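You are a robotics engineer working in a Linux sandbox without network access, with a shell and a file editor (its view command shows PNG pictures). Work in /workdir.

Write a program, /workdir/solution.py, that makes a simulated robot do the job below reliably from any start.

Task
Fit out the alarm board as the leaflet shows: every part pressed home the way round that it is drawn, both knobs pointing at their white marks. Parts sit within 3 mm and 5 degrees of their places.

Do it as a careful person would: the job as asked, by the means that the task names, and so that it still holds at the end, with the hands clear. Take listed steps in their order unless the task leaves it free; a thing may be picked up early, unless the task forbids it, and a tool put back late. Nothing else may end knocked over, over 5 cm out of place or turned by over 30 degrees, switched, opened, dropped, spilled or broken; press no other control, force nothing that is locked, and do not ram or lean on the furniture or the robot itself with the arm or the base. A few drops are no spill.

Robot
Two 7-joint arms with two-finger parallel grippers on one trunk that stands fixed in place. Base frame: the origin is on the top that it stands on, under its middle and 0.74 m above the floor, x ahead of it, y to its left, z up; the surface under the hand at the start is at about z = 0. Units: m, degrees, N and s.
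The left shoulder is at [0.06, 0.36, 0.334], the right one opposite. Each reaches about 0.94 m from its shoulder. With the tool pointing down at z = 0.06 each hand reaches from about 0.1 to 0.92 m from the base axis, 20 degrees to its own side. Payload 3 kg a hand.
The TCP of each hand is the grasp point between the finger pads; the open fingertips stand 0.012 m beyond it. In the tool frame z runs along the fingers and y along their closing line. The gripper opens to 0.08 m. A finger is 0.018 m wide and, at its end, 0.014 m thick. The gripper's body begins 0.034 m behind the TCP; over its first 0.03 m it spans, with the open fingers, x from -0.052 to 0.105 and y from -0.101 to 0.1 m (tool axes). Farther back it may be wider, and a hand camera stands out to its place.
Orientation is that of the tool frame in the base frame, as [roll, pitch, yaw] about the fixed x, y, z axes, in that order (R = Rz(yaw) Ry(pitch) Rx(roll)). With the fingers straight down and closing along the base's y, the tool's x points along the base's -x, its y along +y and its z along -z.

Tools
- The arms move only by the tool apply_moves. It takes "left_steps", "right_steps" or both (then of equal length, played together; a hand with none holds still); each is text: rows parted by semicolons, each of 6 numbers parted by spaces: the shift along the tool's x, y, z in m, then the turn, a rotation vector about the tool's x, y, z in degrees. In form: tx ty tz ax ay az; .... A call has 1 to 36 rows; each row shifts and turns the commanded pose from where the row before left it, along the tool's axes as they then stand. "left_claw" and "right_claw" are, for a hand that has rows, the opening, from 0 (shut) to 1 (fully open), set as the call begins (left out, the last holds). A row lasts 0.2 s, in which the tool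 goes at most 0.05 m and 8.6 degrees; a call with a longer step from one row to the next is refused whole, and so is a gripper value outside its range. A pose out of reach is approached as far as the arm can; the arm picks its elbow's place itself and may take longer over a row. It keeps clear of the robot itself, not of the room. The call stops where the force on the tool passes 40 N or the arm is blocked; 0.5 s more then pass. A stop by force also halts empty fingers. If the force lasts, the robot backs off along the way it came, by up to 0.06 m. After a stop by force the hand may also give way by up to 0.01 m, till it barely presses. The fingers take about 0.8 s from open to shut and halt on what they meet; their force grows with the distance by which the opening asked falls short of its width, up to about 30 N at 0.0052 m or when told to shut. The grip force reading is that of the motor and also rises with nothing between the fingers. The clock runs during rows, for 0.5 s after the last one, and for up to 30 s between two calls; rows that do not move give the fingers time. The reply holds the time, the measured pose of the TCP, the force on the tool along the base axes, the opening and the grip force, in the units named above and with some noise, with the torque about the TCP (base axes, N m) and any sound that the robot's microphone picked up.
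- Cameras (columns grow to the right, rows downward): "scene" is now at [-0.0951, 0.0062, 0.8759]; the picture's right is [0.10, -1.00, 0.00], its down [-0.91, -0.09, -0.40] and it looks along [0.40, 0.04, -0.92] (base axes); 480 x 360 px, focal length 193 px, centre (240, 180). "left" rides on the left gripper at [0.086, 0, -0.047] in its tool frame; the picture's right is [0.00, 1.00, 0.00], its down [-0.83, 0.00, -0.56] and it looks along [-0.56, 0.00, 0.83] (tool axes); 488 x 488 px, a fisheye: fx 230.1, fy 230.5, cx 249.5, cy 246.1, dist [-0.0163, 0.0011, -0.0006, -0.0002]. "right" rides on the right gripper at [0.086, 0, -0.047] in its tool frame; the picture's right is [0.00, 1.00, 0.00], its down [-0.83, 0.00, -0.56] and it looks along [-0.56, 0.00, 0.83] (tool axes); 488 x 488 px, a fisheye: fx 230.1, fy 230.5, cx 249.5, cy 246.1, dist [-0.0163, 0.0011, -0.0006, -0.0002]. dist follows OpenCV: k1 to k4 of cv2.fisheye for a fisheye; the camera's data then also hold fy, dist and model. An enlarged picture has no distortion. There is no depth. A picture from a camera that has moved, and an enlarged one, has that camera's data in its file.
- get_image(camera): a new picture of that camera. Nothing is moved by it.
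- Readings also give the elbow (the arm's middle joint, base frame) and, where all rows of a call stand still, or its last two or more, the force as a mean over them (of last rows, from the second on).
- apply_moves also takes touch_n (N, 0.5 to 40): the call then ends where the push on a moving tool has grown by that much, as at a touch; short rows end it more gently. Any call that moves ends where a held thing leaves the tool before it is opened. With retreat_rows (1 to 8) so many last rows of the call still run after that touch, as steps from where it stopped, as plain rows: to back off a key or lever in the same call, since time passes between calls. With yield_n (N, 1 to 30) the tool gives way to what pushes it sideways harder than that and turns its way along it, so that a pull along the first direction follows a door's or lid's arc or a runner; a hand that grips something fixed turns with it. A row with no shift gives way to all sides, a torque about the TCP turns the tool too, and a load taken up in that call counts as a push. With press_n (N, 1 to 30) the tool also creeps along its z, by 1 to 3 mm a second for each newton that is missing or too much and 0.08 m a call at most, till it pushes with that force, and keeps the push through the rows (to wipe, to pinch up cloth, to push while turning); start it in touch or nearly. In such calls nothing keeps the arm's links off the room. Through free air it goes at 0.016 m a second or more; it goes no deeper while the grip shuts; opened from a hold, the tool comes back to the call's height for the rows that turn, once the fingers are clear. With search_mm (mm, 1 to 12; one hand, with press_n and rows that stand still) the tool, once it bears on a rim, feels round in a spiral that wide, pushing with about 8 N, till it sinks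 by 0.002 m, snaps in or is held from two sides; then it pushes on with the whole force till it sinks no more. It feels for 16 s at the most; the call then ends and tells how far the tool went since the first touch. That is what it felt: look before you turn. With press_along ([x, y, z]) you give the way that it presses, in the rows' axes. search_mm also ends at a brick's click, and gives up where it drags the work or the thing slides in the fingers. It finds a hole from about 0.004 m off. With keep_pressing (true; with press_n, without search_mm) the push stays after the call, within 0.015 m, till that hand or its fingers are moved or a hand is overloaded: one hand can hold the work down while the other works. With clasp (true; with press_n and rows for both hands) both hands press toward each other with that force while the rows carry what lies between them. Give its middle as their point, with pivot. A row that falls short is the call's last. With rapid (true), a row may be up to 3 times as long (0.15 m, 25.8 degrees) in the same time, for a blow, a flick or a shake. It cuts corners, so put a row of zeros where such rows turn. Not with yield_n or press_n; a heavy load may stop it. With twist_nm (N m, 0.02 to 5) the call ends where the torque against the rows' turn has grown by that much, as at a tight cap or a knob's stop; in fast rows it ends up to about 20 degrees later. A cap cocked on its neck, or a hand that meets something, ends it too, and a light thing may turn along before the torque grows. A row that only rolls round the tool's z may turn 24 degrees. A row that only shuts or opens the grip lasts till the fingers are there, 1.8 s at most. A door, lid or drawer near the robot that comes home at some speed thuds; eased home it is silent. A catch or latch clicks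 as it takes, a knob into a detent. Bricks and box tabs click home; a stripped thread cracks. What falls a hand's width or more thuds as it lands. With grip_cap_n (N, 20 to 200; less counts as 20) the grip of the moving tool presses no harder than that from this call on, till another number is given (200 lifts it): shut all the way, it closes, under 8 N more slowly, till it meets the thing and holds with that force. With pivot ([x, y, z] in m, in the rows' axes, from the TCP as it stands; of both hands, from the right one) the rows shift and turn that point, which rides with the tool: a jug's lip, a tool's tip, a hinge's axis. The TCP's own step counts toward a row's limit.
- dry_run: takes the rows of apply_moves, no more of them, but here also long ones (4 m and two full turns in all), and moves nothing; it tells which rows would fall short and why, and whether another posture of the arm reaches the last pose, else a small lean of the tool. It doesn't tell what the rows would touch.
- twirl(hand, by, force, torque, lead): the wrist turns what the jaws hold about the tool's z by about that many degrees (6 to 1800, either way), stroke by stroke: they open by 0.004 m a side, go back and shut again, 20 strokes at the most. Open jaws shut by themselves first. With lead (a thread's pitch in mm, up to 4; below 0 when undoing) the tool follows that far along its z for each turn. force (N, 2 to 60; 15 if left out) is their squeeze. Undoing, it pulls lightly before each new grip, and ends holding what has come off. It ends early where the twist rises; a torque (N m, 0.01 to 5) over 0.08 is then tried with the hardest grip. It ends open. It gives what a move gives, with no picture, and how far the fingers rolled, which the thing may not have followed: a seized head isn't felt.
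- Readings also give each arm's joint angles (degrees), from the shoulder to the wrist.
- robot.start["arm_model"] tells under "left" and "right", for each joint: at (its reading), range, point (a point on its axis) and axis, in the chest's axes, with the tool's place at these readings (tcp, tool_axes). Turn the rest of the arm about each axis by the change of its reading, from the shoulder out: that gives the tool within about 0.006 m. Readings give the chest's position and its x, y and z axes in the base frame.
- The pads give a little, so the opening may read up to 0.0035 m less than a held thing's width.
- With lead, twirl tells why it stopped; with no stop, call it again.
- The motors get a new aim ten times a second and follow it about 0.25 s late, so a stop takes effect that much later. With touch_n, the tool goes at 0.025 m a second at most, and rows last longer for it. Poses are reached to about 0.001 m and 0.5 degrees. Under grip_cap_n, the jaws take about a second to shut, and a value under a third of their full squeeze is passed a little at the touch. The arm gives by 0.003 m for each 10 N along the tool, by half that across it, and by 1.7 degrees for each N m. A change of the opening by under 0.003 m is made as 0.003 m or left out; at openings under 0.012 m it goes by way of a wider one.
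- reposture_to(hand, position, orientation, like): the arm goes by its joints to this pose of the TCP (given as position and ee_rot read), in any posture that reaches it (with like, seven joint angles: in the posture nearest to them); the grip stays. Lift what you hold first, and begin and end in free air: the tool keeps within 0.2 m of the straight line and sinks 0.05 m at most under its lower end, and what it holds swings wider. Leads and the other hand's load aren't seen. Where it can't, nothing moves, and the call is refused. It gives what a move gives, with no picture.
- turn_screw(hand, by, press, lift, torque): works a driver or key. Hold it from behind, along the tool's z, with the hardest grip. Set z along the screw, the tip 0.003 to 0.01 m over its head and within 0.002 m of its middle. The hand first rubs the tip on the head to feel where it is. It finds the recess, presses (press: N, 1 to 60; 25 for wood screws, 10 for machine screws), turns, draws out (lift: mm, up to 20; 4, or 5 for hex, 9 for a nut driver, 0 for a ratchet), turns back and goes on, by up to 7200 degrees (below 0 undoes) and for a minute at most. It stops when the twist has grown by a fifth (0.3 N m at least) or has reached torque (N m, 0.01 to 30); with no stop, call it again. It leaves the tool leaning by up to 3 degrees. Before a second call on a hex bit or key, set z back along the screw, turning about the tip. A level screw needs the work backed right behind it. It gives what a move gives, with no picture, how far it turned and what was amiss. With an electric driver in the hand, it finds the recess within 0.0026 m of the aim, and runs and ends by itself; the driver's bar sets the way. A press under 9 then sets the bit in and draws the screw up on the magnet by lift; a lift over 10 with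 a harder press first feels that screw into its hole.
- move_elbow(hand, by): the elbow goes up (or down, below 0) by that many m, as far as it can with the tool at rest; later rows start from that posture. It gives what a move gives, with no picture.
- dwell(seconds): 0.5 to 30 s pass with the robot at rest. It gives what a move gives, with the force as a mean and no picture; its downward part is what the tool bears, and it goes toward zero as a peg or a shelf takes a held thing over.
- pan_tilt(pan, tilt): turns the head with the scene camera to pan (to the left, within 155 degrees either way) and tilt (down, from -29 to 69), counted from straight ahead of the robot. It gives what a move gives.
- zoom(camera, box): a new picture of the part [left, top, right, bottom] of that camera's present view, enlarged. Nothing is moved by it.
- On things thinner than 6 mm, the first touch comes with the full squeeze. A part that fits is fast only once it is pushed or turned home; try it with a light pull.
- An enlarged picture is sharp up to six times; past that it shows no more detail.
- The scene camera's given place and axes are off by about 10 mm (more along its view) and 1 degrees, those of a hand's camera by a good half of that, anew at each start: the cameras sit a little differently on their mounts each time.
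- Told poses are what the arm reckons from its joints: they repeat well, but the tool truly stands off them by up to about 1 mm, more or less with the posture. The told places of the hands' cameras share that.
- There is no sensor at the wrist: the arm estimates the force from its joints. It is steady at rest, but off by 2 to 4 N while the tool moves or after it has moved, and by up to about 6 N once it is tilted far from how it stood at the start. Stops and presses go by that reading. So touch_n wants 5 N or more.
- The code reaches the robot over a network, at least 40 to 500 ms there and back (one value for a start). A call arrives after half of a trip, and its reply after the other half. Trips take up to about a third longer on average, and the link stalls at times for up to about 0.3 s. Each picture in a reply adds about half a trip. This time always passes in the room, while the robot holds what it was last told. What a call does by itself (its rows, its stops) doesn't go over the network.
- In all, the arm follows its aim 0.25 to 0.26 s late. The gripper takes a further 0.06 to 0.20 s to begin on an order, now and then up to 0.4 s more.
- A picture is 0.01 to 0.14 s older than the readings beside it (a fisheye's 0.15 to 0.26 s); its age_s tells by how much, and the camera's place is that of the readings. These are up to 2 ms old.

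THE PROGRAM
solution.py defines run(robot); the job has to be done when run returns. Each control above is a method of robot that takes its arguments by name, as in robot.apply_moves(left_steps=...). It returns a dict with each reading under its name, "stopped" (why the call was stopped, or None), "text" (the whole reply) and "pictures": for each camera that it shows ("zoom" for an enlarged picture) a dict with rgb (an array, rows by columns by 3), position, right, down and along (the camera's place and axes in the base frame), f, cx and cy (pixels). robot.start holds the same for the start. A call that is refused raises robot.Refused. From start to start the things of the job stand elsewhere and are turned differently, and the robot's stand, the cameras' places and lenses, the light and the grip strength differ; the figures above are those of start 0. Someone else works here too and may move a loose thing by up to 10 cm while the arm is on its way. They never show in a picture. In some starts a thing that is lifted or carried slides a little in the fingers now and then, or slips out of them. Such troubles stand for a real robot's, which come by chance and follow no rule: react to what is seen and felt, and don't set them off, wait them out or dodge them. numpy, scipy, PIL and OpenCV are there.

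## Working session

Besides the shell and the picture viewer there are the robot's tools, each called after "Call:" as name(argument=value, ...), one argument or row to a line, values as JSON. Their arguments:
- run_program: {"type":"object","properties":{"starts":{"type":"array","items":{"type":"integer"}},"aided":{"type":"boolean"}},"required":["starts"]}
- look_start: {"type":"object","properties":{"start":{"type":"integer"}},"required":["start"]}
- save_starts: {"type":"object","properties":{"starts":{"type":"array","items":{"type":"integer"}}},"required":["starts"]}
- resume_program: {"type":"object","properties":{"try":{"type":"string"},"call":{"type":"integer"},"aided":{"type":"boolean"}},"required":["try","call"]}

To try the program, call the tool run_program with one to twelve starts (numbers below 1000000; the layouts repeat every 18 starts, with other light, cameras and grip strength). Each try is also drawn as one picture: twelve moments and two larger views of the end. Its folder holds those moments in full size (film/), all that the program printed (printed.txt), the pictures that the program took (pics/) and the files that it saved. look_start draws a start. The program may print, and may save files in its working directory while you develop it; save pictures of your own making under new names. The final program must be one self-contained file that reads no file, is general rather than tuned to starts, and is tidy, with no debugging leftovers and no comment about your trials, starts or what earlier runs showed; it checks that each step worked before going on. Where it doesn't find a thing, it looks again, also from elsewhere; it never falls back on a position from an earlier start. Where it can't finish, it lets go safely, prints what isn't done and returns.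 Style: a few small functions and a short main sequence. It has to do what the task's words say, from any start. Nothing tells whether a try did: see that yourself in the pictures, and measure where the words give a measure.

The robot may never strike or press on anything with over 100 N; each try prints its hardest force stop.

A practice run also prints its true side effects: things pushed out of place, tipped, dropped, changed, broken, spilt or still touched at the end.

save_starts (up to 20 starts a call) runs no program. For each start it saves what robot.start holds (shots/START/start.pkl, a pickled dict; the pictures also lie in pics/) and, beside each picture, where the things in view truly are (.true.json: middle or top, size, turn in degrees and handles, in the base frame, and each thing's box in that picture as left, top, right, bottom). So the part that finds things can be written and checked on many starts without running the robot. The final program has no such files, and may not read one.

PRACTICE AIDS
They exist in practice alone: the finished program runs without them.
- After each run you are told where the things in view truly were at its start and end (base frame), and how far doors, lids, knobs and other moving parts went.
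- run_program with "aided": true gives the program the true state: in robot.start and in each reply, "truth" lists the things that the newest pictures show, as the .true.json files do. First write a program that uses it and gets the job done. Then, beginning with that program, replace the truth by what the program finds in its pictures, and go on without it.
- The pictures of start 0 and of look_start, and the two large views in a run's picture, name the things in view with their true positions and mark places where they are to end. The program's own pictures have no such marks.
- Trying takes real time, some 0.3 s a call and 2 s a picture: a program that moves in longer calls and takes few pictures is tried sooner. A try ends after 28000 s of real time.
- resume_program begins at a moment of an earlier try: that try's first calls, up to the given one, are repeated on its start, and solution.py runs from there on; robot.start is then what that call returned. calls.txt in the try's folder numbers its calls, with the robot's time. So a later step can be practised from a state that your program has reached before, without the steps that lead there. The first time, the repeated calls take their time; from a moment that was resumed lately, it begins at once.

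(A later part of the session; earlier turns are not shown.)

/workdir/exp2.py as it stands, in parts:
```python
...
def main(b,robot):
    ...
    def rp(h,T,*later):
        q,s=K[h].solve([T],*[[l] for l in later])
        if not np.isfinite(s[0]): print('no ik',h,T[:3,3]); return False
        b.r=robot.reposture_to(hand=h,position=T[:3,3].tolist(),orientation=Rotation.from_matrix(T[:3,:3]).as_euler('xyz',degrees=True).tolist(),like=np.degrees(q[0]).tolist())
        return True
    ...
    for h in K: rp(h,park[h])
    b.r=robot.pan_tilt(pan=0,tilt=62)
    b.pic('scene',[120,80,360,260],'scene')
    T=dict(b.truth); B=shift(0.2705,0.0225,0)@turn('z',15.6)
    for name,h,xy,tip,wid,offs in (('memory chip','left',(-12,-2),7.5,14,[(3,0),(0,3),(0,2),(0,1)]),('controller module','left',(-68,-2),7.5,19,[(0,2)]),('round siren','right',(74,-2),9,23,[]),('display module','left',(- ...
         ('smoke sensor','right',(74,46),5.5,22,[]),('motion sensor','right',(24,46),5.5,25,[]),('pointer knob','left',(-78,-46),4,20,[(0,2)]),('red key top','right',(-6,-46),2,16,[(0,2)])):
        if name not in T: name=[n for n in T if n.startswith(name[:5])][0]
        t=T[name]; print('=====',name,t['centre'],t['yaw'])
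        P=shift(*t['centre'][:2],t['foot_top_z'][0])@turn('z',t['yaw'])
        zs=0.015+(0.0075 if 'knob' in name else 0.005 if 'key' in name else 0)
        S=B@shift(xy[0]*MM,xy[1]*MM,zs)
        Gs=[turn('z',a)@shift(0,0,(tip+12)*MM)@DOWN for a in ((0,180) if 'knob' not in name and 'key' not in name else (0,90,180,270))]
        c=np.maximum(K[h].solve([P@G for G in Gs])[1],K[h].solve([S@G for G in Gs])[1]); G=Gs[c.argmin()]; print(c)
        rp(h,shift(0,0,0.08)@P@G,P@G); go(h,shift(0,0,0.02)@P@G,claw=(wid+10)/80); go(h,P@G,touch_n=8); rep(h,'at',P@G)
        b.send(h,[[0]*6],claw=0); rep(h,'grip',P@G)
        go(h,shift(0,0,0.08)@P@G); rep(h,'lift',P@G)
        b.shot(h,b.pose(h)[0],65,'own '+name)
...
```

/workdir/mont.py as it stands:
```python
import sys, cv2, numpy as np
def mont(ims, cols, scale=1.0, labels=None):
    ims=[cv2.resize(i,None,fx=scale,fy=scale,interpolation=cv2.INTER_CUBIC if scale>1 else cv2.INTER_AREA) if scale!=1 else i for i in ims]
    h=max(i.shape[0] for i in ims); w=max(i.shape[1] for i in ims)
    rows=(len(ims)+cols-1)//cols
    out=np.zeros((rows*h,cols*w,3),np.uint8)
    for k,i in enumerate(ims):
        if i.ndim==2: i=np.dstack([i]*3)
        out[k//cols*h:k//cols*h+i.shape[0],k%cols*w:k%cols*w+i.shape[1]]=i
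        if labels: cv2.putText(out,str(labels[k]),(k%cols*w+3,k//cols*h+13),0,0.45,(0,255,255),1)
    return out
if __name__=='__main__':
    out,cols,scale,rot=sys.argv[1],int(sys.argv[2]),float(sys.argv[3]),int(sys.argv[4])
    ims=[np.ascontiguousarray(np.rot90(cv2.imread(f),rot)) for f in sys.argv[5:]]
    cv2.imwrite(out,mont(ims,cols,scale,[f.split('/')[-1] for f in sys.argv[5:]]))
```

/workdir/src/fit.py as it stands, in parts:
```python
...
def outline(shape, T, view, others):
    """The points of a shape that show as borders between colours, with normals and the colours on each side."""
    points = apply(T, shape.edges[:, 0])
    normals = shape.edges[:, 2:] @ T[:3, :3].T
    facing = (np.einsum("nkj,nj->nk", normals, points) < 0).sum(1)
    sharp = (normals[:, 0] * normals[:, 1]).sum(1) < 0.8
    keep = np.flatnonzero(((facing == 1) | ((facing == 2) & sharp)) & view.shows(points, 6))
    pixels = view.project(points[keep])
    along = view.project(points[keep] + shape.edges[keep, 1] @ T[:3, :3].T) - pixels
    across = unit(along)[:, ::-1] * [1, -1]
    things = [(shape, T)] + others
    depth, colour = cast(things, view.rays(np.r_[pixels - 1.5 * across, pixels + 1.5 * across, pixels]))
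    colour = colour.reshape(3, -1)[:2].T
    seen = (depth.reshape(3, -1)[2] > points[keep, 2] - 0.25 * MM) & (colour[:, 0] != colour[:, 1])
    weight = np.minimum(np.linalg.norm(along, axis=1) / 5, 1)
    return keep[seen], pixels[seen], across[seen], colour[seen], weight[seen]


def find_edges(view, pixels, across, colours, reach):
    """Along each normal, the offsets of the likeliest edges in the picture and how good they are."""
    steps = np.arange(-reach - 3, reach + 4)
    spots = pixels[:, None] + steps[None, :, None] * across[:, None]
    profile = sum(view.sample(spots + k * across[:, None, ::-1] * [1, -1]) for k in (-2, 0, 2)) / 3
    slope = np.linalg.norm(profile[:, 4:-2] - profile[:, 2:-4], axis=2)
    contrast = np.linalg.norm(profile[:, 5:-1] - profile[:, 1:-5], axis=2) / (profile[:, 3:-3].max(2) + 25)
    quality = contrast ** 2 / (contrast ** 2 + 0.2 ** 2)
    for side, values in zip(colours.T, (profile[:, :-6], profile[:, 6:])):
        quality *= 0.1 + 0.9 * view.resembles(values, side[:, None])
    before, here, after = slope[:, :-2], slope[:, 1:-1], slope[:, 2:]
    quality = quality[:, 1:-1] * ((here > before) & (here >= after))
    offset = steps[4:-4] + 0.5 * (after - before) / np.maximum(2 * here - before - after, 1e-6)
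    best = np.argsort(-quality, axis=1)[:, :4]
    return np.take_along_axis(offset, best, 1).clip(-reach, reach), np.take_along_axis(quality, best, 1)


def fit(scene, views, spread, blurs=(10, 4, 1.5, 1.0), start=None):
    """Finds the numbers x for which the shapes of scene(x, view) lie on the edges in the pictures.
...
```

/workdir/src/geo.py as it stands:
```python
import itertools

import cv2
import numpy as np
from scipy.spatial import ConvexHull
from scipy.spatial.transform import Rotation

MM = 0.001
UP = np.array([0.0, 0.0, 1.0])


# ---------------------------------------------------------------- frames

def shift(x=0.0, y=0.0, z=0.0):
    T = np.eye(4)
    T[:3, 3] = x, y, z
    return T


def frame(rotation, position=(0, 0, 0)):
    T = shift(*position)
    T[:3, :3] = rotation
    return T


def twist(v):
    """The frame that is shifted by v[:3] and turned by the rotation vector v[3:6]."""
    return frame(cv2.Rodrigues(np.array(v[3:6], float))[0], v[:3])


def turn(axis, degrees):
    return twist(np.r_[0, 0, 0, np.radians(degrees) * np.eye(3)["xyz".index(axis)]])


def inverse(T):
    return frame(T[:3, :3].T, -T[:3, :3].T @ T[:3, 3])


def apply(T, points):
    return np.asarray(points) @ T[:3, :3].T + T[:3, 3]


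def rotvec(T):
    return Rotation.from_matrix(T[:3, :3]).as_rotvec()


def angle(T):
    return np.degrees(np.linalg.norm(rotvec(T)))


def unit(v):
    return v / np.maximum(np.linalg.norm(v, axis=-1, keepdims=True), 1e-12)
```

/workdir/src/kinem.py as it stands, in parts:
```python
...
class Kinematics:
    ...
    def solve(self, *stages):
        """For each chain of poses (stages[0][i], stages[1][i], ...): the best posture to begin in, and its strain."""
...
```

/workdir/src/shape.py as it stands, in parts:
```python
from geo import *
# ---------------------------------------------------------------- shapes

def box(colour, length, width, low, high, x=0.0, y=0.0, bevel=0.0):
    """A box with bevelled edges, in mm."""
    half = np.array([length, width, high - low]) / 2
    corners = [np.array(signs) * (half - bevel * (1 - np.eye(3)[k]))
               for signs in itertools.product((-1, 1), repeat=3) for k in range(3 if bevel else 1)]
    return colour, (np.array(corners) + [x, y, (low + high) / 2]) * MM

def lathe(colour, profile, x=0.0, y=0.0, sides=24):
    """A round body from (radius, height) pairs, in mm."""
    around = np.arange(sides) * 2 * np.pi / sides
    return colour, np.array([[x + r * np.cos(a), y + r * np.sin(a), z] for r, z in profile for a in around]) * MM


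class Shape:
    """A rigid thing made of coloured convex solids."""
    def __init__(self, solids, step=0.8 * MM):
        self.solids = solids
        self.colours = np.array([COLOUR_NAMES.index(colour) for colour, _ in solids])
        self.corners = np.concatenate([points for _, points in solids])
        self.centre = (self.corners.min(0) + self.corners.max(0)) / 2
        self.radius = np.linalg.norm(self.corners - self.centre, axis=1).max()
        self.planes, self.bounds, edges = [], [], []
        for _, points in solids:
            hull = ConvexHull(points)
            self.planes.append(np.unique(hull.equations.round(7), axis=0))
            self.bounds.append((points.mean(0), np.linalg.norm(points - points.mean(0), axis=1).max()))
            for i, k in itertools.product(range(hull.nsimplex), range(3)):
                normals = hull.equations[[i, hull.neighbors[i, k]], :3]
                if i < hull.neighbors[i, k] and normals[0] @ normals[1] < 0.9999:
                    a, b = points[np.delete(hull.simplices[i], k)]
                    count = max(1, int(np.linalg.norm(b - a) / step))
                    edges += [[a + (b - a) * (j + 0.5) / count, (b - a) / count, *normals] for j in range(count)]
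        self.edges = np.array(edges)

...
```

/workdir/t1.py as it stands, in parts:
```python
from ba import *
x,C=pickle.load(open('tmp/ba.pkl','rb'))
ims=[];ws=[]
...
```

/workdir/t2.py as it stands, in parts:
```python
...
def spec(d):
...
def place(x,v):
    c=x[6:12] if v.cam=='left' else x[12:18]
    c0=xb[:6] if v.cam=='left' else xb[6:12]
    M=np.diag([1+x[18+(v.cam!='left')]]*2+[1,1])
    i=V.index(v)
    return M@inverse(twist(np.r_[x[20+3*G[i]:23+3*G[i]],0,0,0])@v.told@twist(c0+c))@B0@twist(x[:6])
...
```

View /workdir/tmp/a.png

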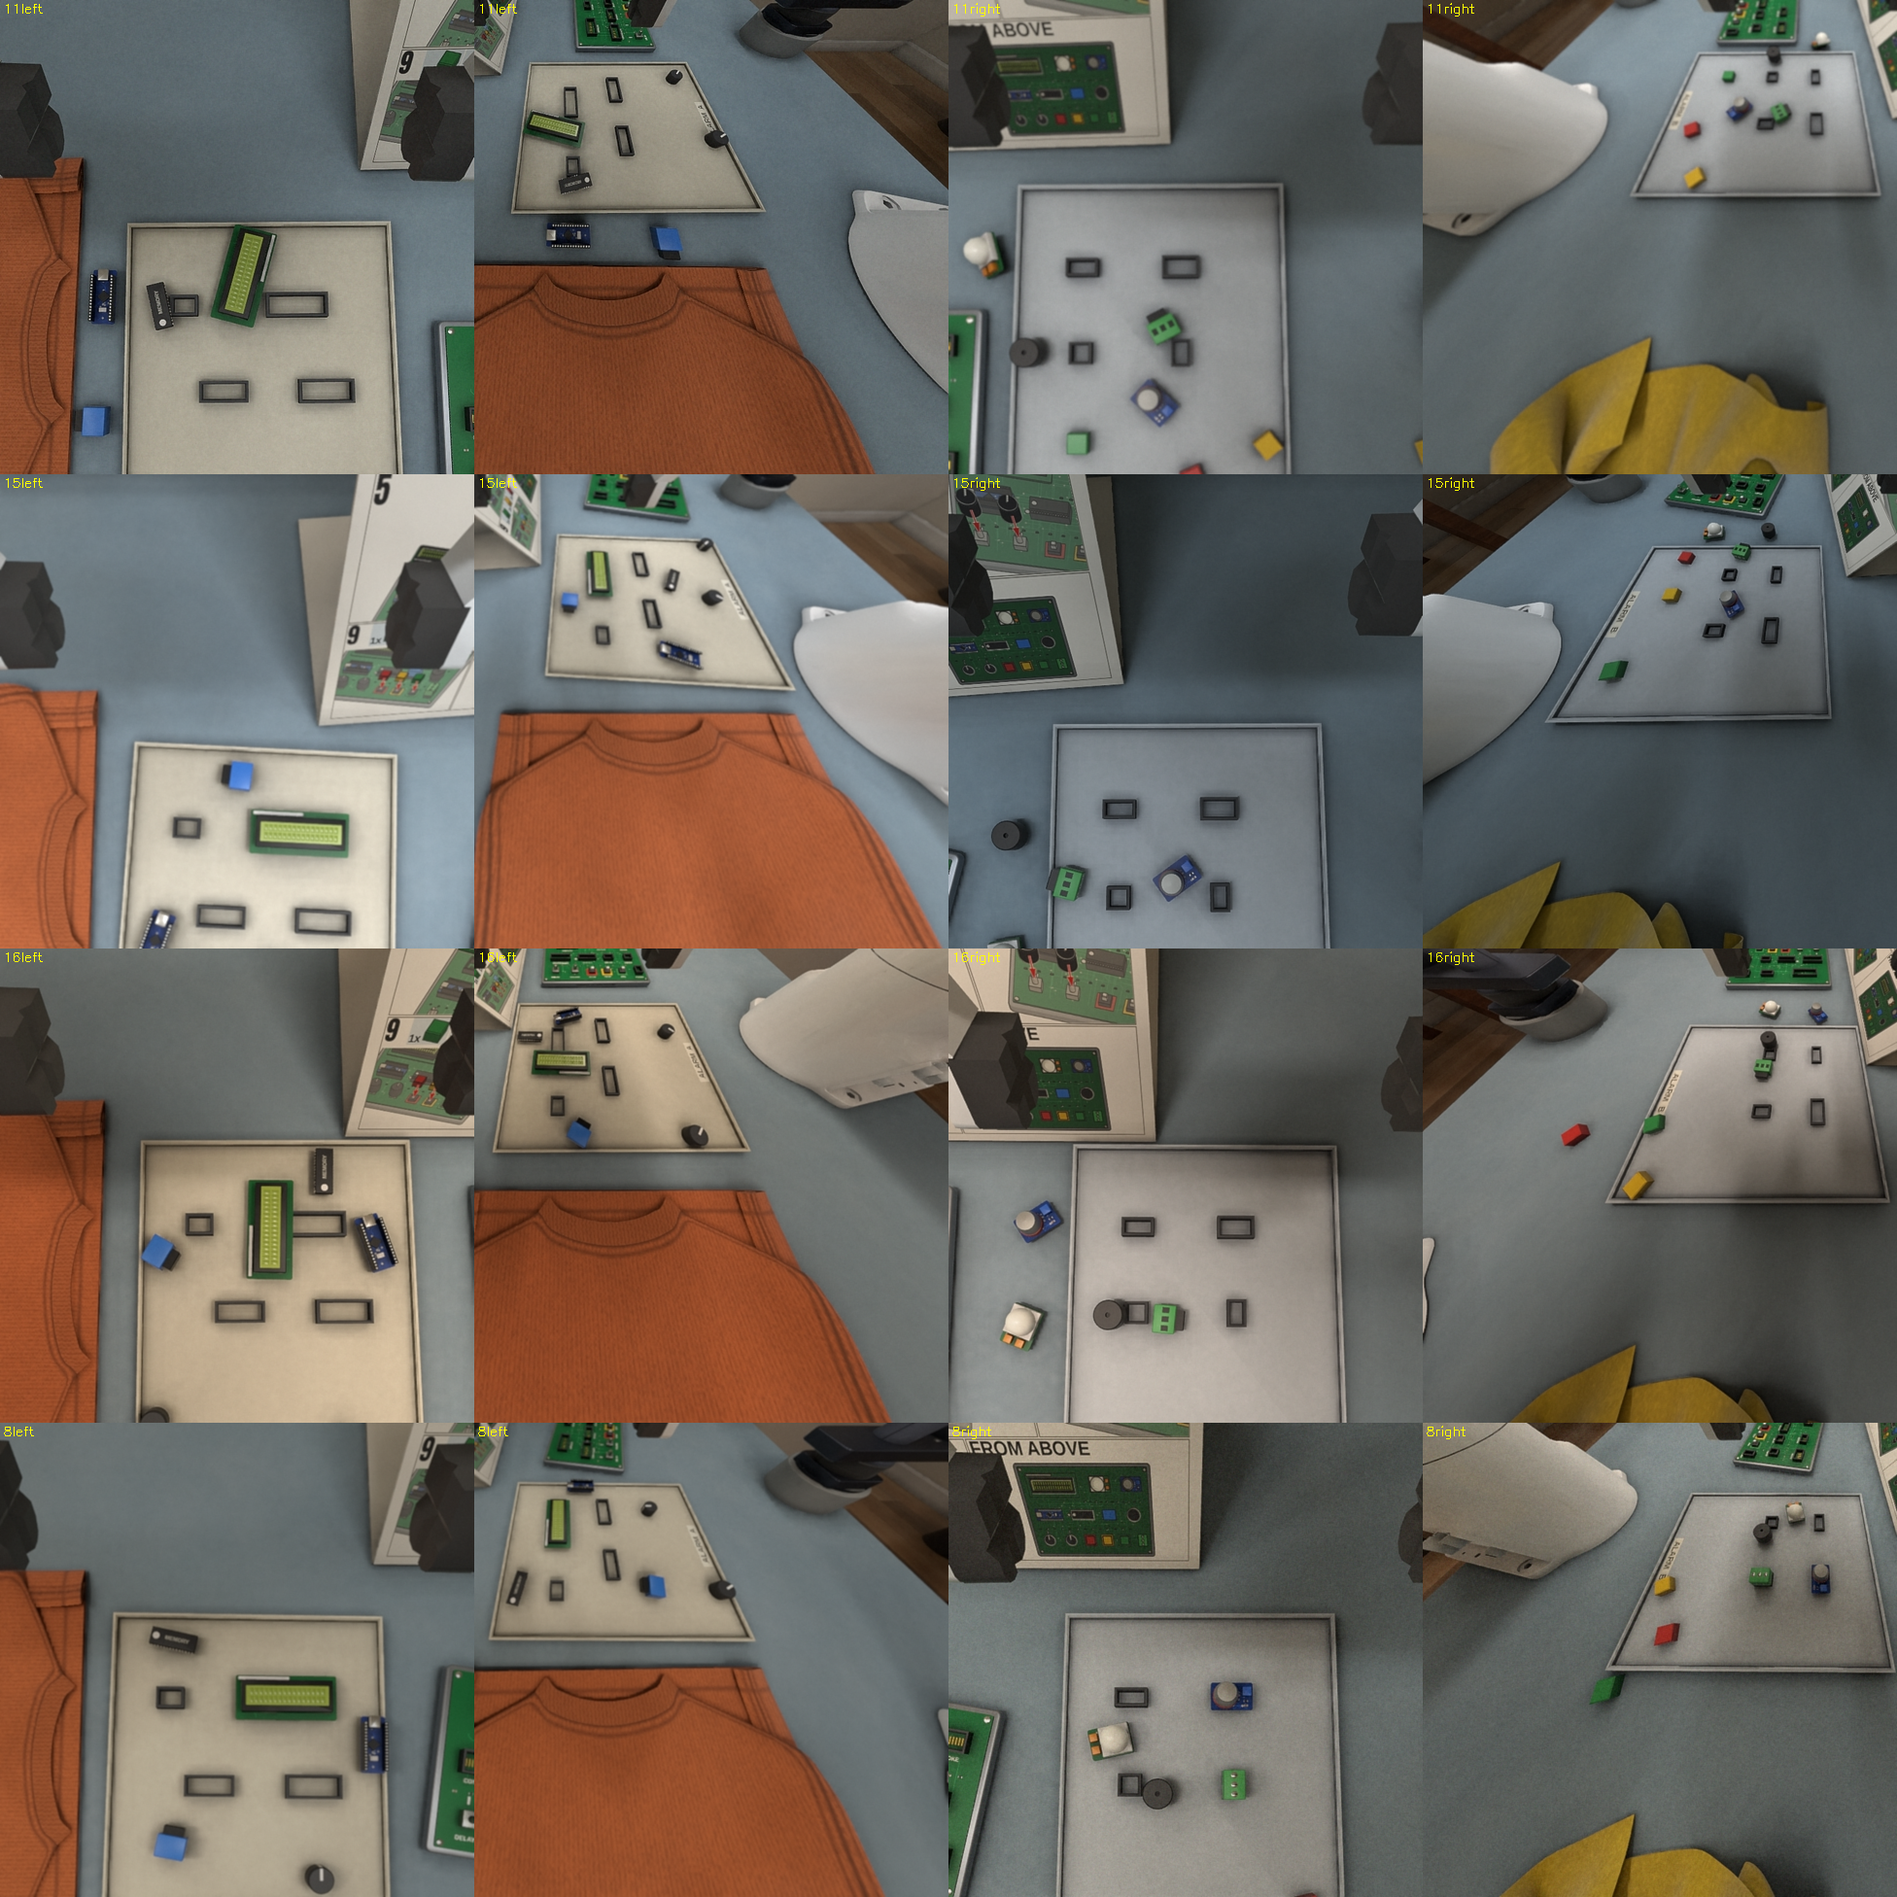

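```bash
cd /workdir && cat > src/view.py <<'E'
from shape import *
# ---------------------------------------------------------------- pictures

TABLE_TINT = np.array([0.86, 0.98, 1.04])


def soft(x):
    return 0.5 + 0.5 * np.tanh(x)


class View:
    """A picture without distortion, with the place of its camera and how much each pixel resembles each colour."""

    def __init__(self, picture, distance, tool=np.eye(4), opening=None):
        axes = Rotation.from_matrix(np.array([picture[name] for name in ("right", "down", "along")]).T)
        self.told = self.pose = frame(axes.as_matrix(), picture["position"])
        self.f, self.middle = picture["f"], np.array([picture["cx"], picture["cy"]]) - 0.5
        self.raw = cv2.GaussianBlur(picture["rgb"].astype(np.float32), (0, 0), 0.8)
        self.size = np.array(self.raw.shape[1::-1])
        self.scale, self.tool, self.opening = self.f / distance, tool, opening

    def balance(self, table_colour):
        """Takes out the colour cast, given how the table looks to this camera, and rates the colours."""
        self.image = self.raw * (TABLE_TINT * table_colour.mean() / table_colour).astype(np.float32)
        light = self.image.max(2)
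        red, green, blue = np.moveaxis(self.image, 2, 0) / (light + 10)
        warm, lush = red - blue, 1.155 * (green - (red + blue) / 2)
        vivid = soft((np.hypot(warm / 0.33, lush / 0.2) - 1) / 0.25)
        window = np.ones((int(0.045 * self.scale) | 1,) * 2, np.uint8)
        around = cv2.morphologyEx(cv2.GaussianBlur(light, (0, 0), 1.5 * MM * self.scale), cv2.MORPH_CLOSE, window)
        dark = soft((0.64 - light / (around + 1)) / 0.12)
        hue = np.degrees(np.arctan2(lush, warm))
        maps = {"black": dark, "pale": 1 - dark}
        self.maps = np.array([(1 - vivid) * maps[name] if name in maps else
                              vivid * np.exp(-0.5 * (((hue - HUES[name][0] + 180) % 360 - 180) / HUES[name][1]) ** 2)
                              for name in COLOURS])
        return self

    def project(self, points):
        return points[..., :2] / np.maximum(points[..., 2:], MM) * self.f + self.middle

    def pixels(self, points):
        return self.project(apply(inverse(self.pose), points))

    def rays(self, pixels):
        return np.c_[(pixels - self.middle) / self.f, np.ones(len(pixels))]

    def shows(self, pixels, margin=0):
        return ((pixels > margin) & (pixels < self.size - 1 - margin)).all(-1)

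    def sample(self, pixels, image):
        return cv2.remap(image, pixels.astype(np.float32), None, cv2.INTER_LINEAR, borderMode=cv2.BORDER_REPLICATE)

    def resembles(self, pixels, colours):
        column, row = np.moveaxis(np.clip(pixels + 0.5, 0, self.size - 1).astype(int), -1, 0)
        return self.maps[colours, row, column]
E
python3 - <<'E'
import re
s=open('/workdir/src/shape.py').read()
s=s.replace('''# ---------------------------------------------------------------- shapes
''','''# ---------------------------------------------------------------- shapes

# The hue of each vivid colour and its spread, in degrees.
HUES = {"red": (-28, 14), "rust": (-17, 14), "orange": (0, 12), "yellow": (16, 11), "lime": (40, 14),
        "green": (92, 18), "board": (108, 18), "blue": (183, 16), "navy": (197, 18)}
COLOURS = ["black", "pale", *HUES]

''').replace('COLOUR_NAMES','COLOURS')
open('/workdir/src/shape.py','w').write(s)
E
cat > tools.py <<'E'
import sys,os; os.environ['OMP_NUM_THREADS']='1'; os.environ['OPENBLAS_NUM_THREADS']='1'; sys.path.insert(0,'src')
import pickle,glob,json,time
from view import *
from fit import *
from mont import mont
np.set_printoptions(precision=2,suppress=True,linewidth=200)
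PAL=np.array([(0,0,0),(200,200,200),(0,0,255),(0,60,170),(0,140,255),(0,230,255),(90,230,170),(90,255,90),(0,110,0),(255,140,40),(140,0,0)],np.float32)
def load(run,name='log.pkl'):
    return pickle.load(open(glob.glob(f'runs/{run}*/{name}')[0],'rb'))
def mk(p,dist=None,at=None):
    if dist is None:
        dist=np.linalg.norm(np.subtract(at,p['position'])) if at is not None else min(1.2,p['position'][2]/max(0.2,-p['along'][2]))
    v=View(p,dist,frame(p['tool'][1],p['tool'][0]) if 'tool' in p else np.eye(4),p.get('width')); v.p=p; v.cam=p.get('cam'); return v
def table_colour(views,B):
    a=np.arange(200)*2*np.pi/200; c=np.c_[np.cos(a),np.sin(a)]; c/=np.abs(c).max(1,keepdims=True)
    P=apply(B,np.c_[c*[0.125,0.095],0*a]); out=[]
    for v in views:
        u=v.pixels(P); out.append(v.sample(u[None],v.raw)[0][v.shows(u)])
    out=np.concatenate(out); return np.median(out/out.mean(1,keepdims=True),0)
def classes(v):
    m=v.maps**2; return (np.einsum('khw,kc->hwc',m,PAL)/(m.sum(0)[...,None]+1e-3)+(1e-3/(m.sum(0)[...,None]+1e-3))*np.array([255,0,255])).astype(np.uint8)
def tpose(t): return shift(*t['centre'][:2],t['foot_top_z'][0])@turn('z',t['yaw'])
def overlay(view,fitted,hiding=[],scale=1,rot=2):
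    im=cv2.resize(np.ascontiguousarray(view.p['rgb'][...,::-1]),None,fx=scale,fy=scale,interpolation=cv2.INTER_CUBIC)
    im=(255*(im/255.)**0.7).astype(np.uint8)
    for k,(sh,T) in enumerate(fitted):
        _,px,*_=outline(sh,T,view,fitted[:k]+fitted[k+1:]+hiding)
        for u in px: cv2.circle(im,tuple((((u+0.5)*scale-0.5)*16).round().astype(int)),14,(255,0,255),-1,cv2.LINE_AA,4)
    return np.ascontiguousarray(np.rot90(im,rot))
def dimfit(spec,dims,free,views,place,spread,blurs=(10,6,4,2,1.5,1,1),step=0.8*MM,dimsd=1.0,hide=lambda v,x:[],x0=None):
    """joint fit of pose numbers and model dimensions; place(x,view)->T"""
    dims=dict(dims); spread=np.r_[spread,[dimsd]*len(free)]; n=len(spread)-len(free); x=np.zeros(n) if x0 is None else x0.copy()
    for blur in blurs:
        solids=spec(dims); sh=Shape(solids,step)
        dV=[np.concatenate([s[1] for s in spec({**dims,k:dims[k]+1e-3})])-sh.corners for k in free]
        E=sh.edges
        starts=np.cumsum([0]+[len(s[1]) for s in solids]); cnt=[len(Shape([s_],step).edges) for s_ in solids]
        IA=[];IB=[];TT=[]; o=0
        for si,m in enumerate(cnt):
            P=solids[si][1]; e=E[o:o+m]; o+=m
            d=unit(e[:,1]); rel=P[None]-e[:,None,0]; t=(rel*d[:,None]).sum(2); off=np.linalg.norm(rel-t[...,None]*d[:,None],axis=2)
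            a=np.where((off<1e-8)&(t<0),t,-9).argmax(1); b=np.where((off<1e-8)&(t>0),t,9).argmin(1)
            ta=t[np.arange(m),a]; tb=t[np.arange(m),b]
            IA+=list(a+starts[si]); IB+=list(b+starts[si]); TT+=list(-ta/(tb-ta))
        IA,IB,TT=map(np.array,(IA,IB,TT))
        dE=[(d[IA]*(1-TT[:,None])+d[IB]*TT[:,None])/1e-3 for d in dV]
        Js=[];O=[];Q=[];W=[]
        for v in views:
            T=place(x,v); idx,px,ac,col,w=outline(sh,T,v,hide(v,x))
            if not len(idx): continue
            o,q=find_edges(v,px,ac,col,int(2.5*blur)+3); P=E[idx,0]
            J=[((v.project(apply(place(x+s_,v),P))-px)*ac).sum(1)/1e-6 for s_ in 1e-6*np.eye(n)]
            J+=[((v.project(apply(T,P+d[idx]*1e-3))-px)*ac).sum(1)/1e-3 for d in dE]
            Js.append(np.array(J).T);O.append(o);Q.append(q);W.append(w)
        J,O,Q,W=map(np.concatenate,(Js,O,Q,W)); y0=np.r_[x,np.zeros(len(free))]; y=y0.copy()
        for width in np.geomspace(blur,max(0.5*blur,0.9),10):
            miss=O-(J@(y-y0))[:,None]; m=Q*np.exp(-0.5*(miss/width)**2)
            s_=m/(m.sum(1,keepdims=True)+0.08)*W[:,None]/(3*width)**2
            H=(J.T*s_.sum(1))@J+np.diag(spread**-2.); y=y+np.linalg.solve(H,J.T@(s_*miss).sum(1)-y/spread**2)
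        x=y[:n]
        for k,d in zip(free,y[n:]): dims[k]+=d
    sd=np.sqrt(np.diag(np.linalg.inv(H)))
    near=(Q*np.exp(-0.5*(miss/1.5)**2)).max(1)
    print('found %.2f'%np.average(near/(near+0.1)*1.1,weights=W),'rms %.2f'%np.sqrt((s_*miss**2).sum()/s_.sum()),' '.join(f'{k}={dims[k]:.2f}'+(f'({s:.2f})' if s>0.15 else '') for k,s in zip(free,sd[n:])))
    return x,dims,Shape(spec(dims),step)
E
python3 - <<'E'
s=open('/workdir/src/fit.py').read()
s=s.replace('view.shows(points, 6)','view.shows(view.project(points), 6)')
s=s.replace('view.sample(spots + k * across[:, None, ::-1] * [1, -1])','view.sample(spots + k * across[:, None, ::-1] * [1, -1], view.image)')
s=s.replace('''    for side, values in zip(colours.T, (profile[:, :-6], profile[:, 6:])):
        quality *= 0.1 + 0.9 * view.resembles(values, side[:, None])
''','''    for side, beside in zip(colours.T[..., None], (spots[:, :-6], spots[:, 6:])):
        quality *= np.where(side < 0, 1, 0.1 + 0.9 * view.resembles(beside, side))
''')
open('/workdir/src/fit.py','w').write(s)
E
cat > t4.py <<'E'
from tools import *
ims=[];lab=[]
for d in sorted(glob.glob('runs/009_*')):
    L=pickle.load(open(d+'/log.pkl','rb')); n=d.split('start')[1]; T=pickle.load(open(d+'/truth.pkl','rb')); B=tpose(T['alarm board'])
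    tc={h:table_colour([mk(p) for p in L if p['tag']=='board' and p['cam']==h],B) for h in('left','right')}
    print(n,tc)
    S=[p for p in L if p['tag']=='survey']
    if n in('11','15','16','8'): 
        S=[S[i] for i in (1,4,5)] if len(S)==6 else S[:1]+S[-2:]
        S+=[[p for p in L if p['tag']=='board'][-3]]
        t=time.time()
        ims+=[np.rot90(classes(mk(p).balance(tc[p['cam']])),2) for p in S]; lab+=[n+p['cam'] for p in S]
print(time.time()-t)
cv2.imwrite('tmp/a.png',mont(ims,4,0.8,lab))
E
python3 t4.py
```

```text
11 {'left': array([0.9 , 1.02, 1.08], dtype=float32), 'right': array([0.92, 1.02, 1.06], dtype=float32)}
12 {'left': array([0.89, 1.01, 1.1 ], dtype=float32), 'right': array([0.92, 1.03, 1.05], dtype=float32)}
15 {'left': array([0.9 , 1.02, 1.09], dtype=float32), 'right': array([0.87, 1.02, 1.11], dtype=float32)}
16 {'left': array([0.99, 1.02, 0.99], dtype=float32), 'right': array([0.99, 1.02, 1.  ], dtype=float32)}
17 {'left': array([0.93, 1.03, 1.03], dtype=float32), 'right': array([0.94, 1.03, 1.03], dtype=float32)}
2 {'left': array([0.86, 1.01, 1.13], dtype=float32), 'right': array([0.89, 0.99, 1.12], dtype=float32)}
3 {'left': array([0.96, 1.01, 1.03], dtype=float32), 'right': array([0.93, 1.01, 1.06], dtype=float32)}
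6 {'left': array([0.93, 1.01, 1.06], dtype=float32), 'right': array([0.94, 1.01, 1.05], dtype=float32)}
8 {'left': array([0.94, 1.03, 1.03], dtype=float32), 'right': array([0.97, 1.03, 1.01], dtype=float32)}
9 {'left': array([0.92, 1.02, 1.06], dtype=float32), 'right': array([0.93, 1.02, 1.06], dtype=float32)}
0.2116854190826416
```

View /workdir/tmp/a.png

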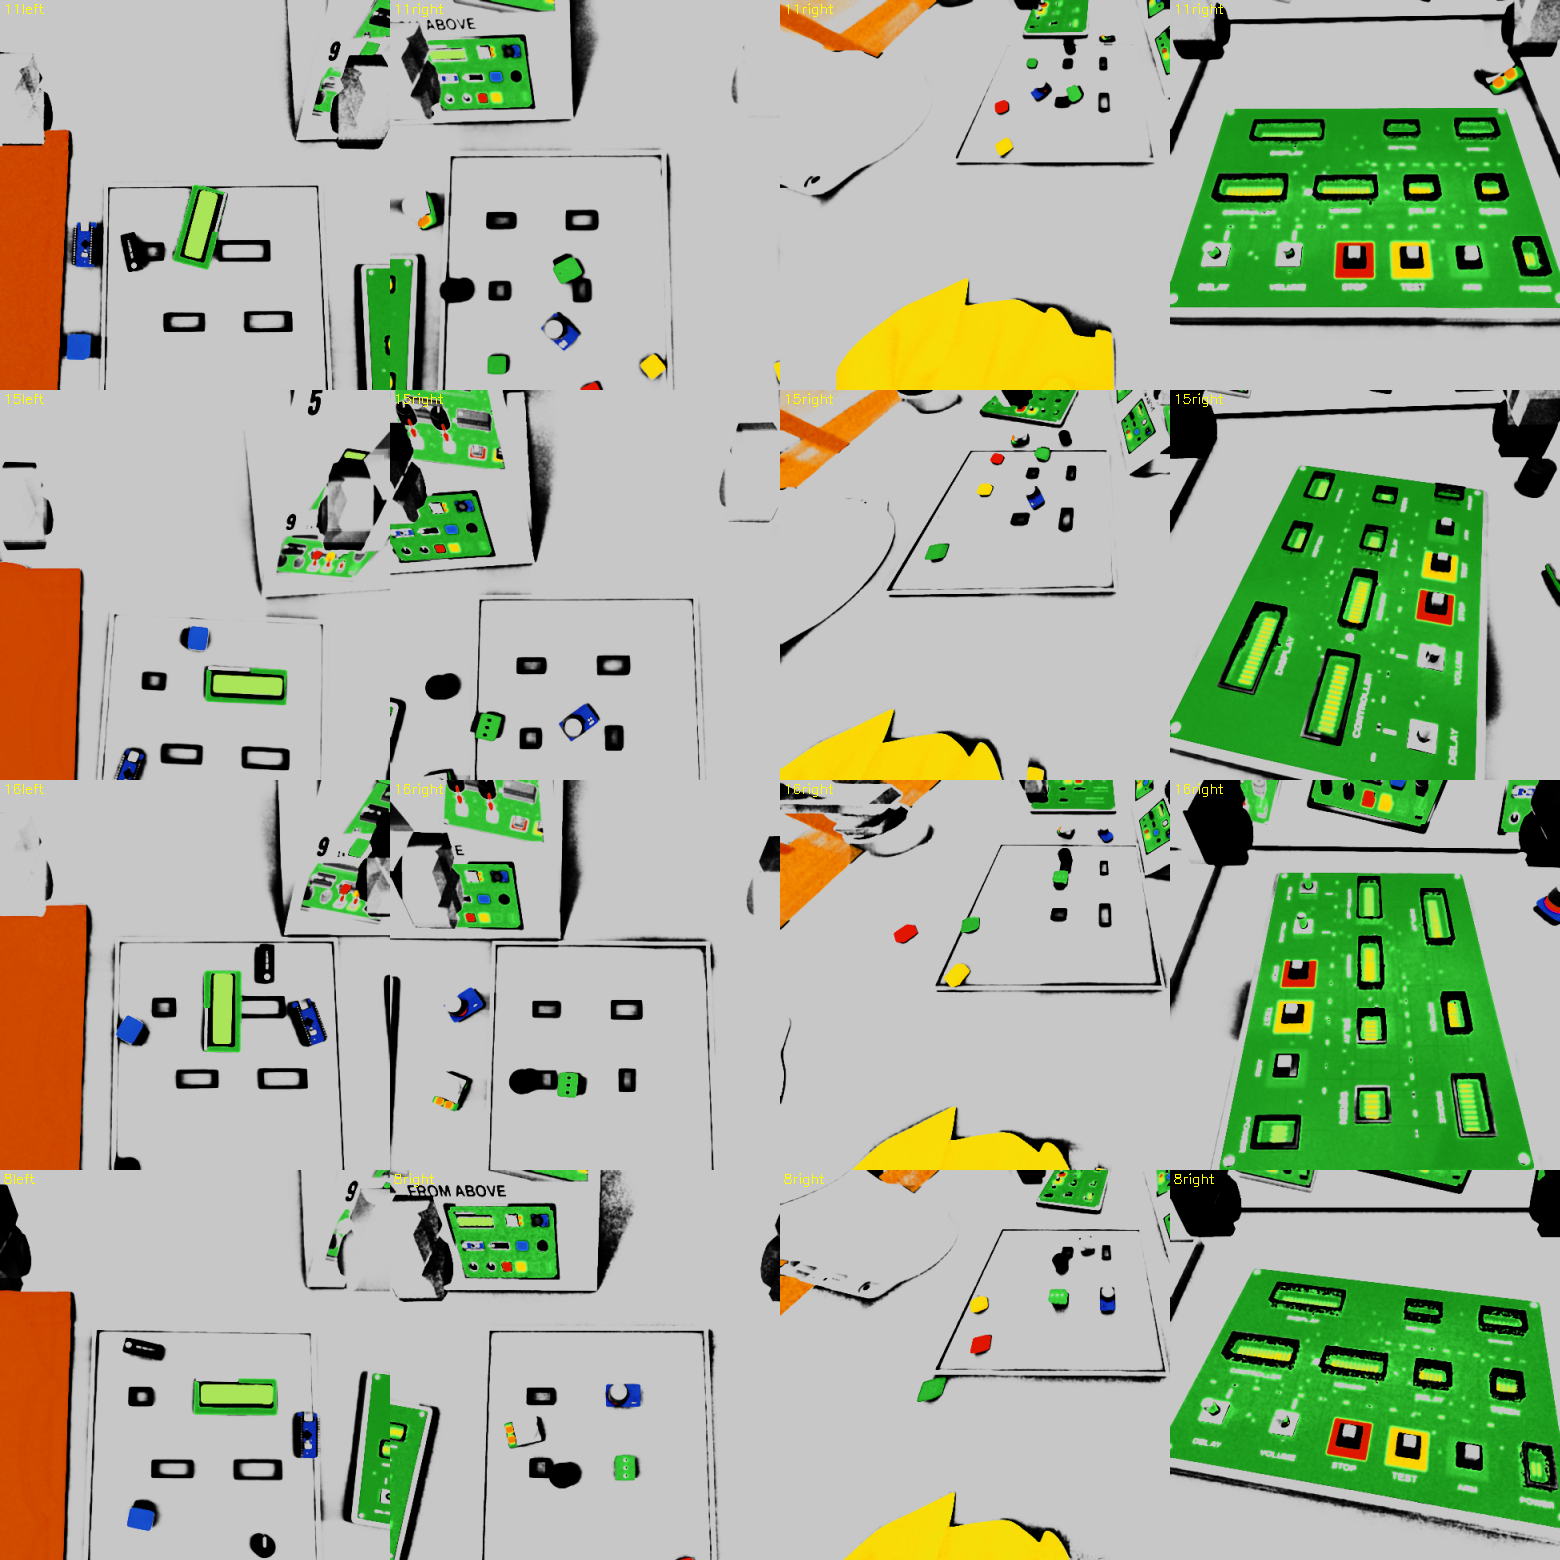

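```bash
cd /workdir && cat > t2.py <<'E'
from tools import *
B0=shift(0.2705,0.0225,0)@turn('z',15.6)
V=[mk(p) for p in load('007') if p['tag'].startswith('board')]
tc={h:table_colour([v for v in V if v.cam==h and v.p['tag']=='board'],B0) for h in('left','right')}
for v in V: v.balance(tc[v.cam])
print(len(V),tc)
xb,_=pickle.load(open('tmp/ba.pkl','rb'))
d=dict(zp=14.5,PL=202.,PW=142.,zs=22.,wall=2.4,ch=1.0,kb=12.4,kz=19.5,ks=5.5,kt=25.,pb=12.,pz=22.,sr=3.,st=31.,y3=-46,pad=20.,k1=-6,k2=24,k3=54,p1=-78,p2=-40,mw=2.,ml=6.,my=-31.,dr=2.5,dx=-35.5)
socks=dict(dis=(-52,44,49,19),mot=(24,46,25,14),smo=(74,46,29,17),con=(-68,-2,43,18),mem=(-12,-2,38,16),rel=(33,-2,21,16.5),sir=(74,-2,17,17),ter=(86,-46,14,21))
for k,v in socks.items():
    for a,b in zip('xylw',v): d[k+a]=float(b)
def socket(l,w,x,y,lo,hi,t,c):
    sec=[(0,lo),(t,lo),(t,hi-c),(t-c,hi),(0,hi)]; cs=[(1,1),(-1,1),(-1,-1),(1,-1)]
    return [('black',np.array([[x+a*(l/2-i),y+b*(w/2-i),z] for a,b in (cs[k],cs[k-1]) for i,z in sec])*MM) for k in range(4)]
def spec(d):
    zp=d['zp']; s=[box('board',d['PL'],d['PW'],zp-1.6,zp)]
    for k in socks:
        x,y,l,w=(d[k+a] for a in 'xylw'); s+=socket(l,w,x,y,zp,d['zs'],d['wall'],d['ch'])
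    for k,c in (('k1','red'),('k2','yellow'),('k3','green')):
        s+=[box(c,d['pad'],d['pad'],zp,zp+0.1,d[k],d['y3']),box('black',d['kb'],d['kb'],zp,d['kz'],d[k],d['y3'],0.3),box('pale',d['ks'],d['ks'],d['kz'],d['kt'],d[k],d['y3'],0.2)]
    for k in ('p1','p2'): s+=[box('pale',d['pb'],d['pb'],zp,d['pz'],d[k],d['y3'],0.3),lathe('pale',[(d['sr'],d['pz']),(d['sr'],d['st'])],d[k],d['y3'],12),box('pale',d['mw'],d['ml'],zp,zp+0.1,d[k],d['my'])]
    s+=[lathe('pale',[(d['dr'],zp),(d['dr'],zp+0.1)],d['dx'],-2,12)]
    return s
def place(x,v):
    c=x[6:12] if v.cam=='left' else x[12:18]
    c0=xb[:6] if v.cam=='left' else xb[6:12]
    M=np.diag([1+x[18+(v.cam!='left')]]*2+[1,1])
    i=V.index(v)
    return M@inverse(twist(np.r_[x[20+3*G[i]:23+3*G[i]],0,0,0])@v.told@twist(c0+c))@B0@twist(x[:6])
G=np.cumsum([v.p['tag']=='board' for v in V])-1
sp=np.r_[[3e-3,3e-3,1e-5,2e-3,2e-3,2e-2],[5e-3]*3,[1e-2]*3,[5e-3]*3,[1e-2]*3,[float(sys.argv[1])]*2,[3e-4]*(3*(G.max()+1))]
x,d,sh=dimfit(spec,d,['zp'],V,place,sp,blurs=(8,5,3),step=2*MM)
free=[k for k in d if k not in('PL','PW')]
x,d,sh=dimfit(spec,d,free,V,place,sp,blurs=(4,3,2,1.5,1,1),step=1.5*MM,x0=x)
print(x[:6]*1e3,(x[6:12]+xb[:6])*1e3,(x[12:18]+xb[6:12])*1e3,x[18:20]*100,x[20:].reshape(-1,3)*1e3)
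cal={}
for h,c in (('left',x[6:12]+xb[:6]),('right',x[12:18]+xb[6:12])):
    v=[v for v in V if v.cam==h][0]; cal[h]=inverse(v.tool)@v.told@twist(c)@inverse(v.told)@v.tool
pickle.dump((cal,tc,B0@twist(x[:6])),open('tmp/cal0.pkl','wb'))
cv2.imwrite("tmp/a.png",overlay(V[17],[(sh,place(x,V[17]))],scale=3))
E
time python3 t2.py 0.003
```

```text
34 {'left': array([0.86, 1.02, 1.12], dtype=float32), 'right': array([0.92, 1.02, 1.06], dtype=float32)}
found 0.81 rms 0.87 zp=13.93
found 0.80 rms 0.46 zp=14.04(0.32) zs=21.87(0.32) wall=2.50 ch=0.69 kb=13.15 kz=18.91(0.33) ks=5.80 kt=24.29(0.35) pb=12.45 pz=21.71(0.35) sr=3.03 st=30.17(0.42) y3=-46.06 pad=20.35 k1=-5.97 k2=24.06 k3=54.11 p1=-77.99 p2=-40.00 mw=2.07 ml=6.23(0.21) my=-31.52 dr=2.50 dx=-34.99 disx=-52.01 disy=44.08 disl=49.54 disw=19.52 motx=24.10 moty=46.06 motl=25.44 motw=14.35 smox=74.15 smoy=46.05 smol=29.34 smow=17.40 conx=-68.03 cony=-1.98 conl=43.53 conw=18.32 memx=-11.92 memy=-2.04 meml=38.35 memw=16.28 relx=33.08 rely=-1.97 rell=21.43 relw=16.51 sirx=74.16 siry=-1.98 sirl=17.30 sirw=17.45 terx=86.14 tery=-46.09 terl=14.33 terw=21.46
[ 0.32  1.5  -0.    0.38  0.45  0.42] [-0.41 -2.24  6.61 -0.06  3.34 -1.02] [-2.92  0.16 15.86 15.16 -4.22 -6.07] [-0.21 -0.18] [[ 0.02  0.13 -0.14]
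 [-0.12  0.14  0.12]
 [-0.05  0.19  0.03]
 [-0.    0.04 -0.02]
 [ 0.19  0.15 -0.02]
 [-0.1  -0.07  0.01]
 [ 0.02  0.04 -0.06]
 [-0.28 -0.28  0.19]
 [ 0.21 -0.06 -0.05]
 [ 0.11 -0.29 -0.05]]
real	0m10.780s
user	0m10.093s
sys	0m0.676s
```

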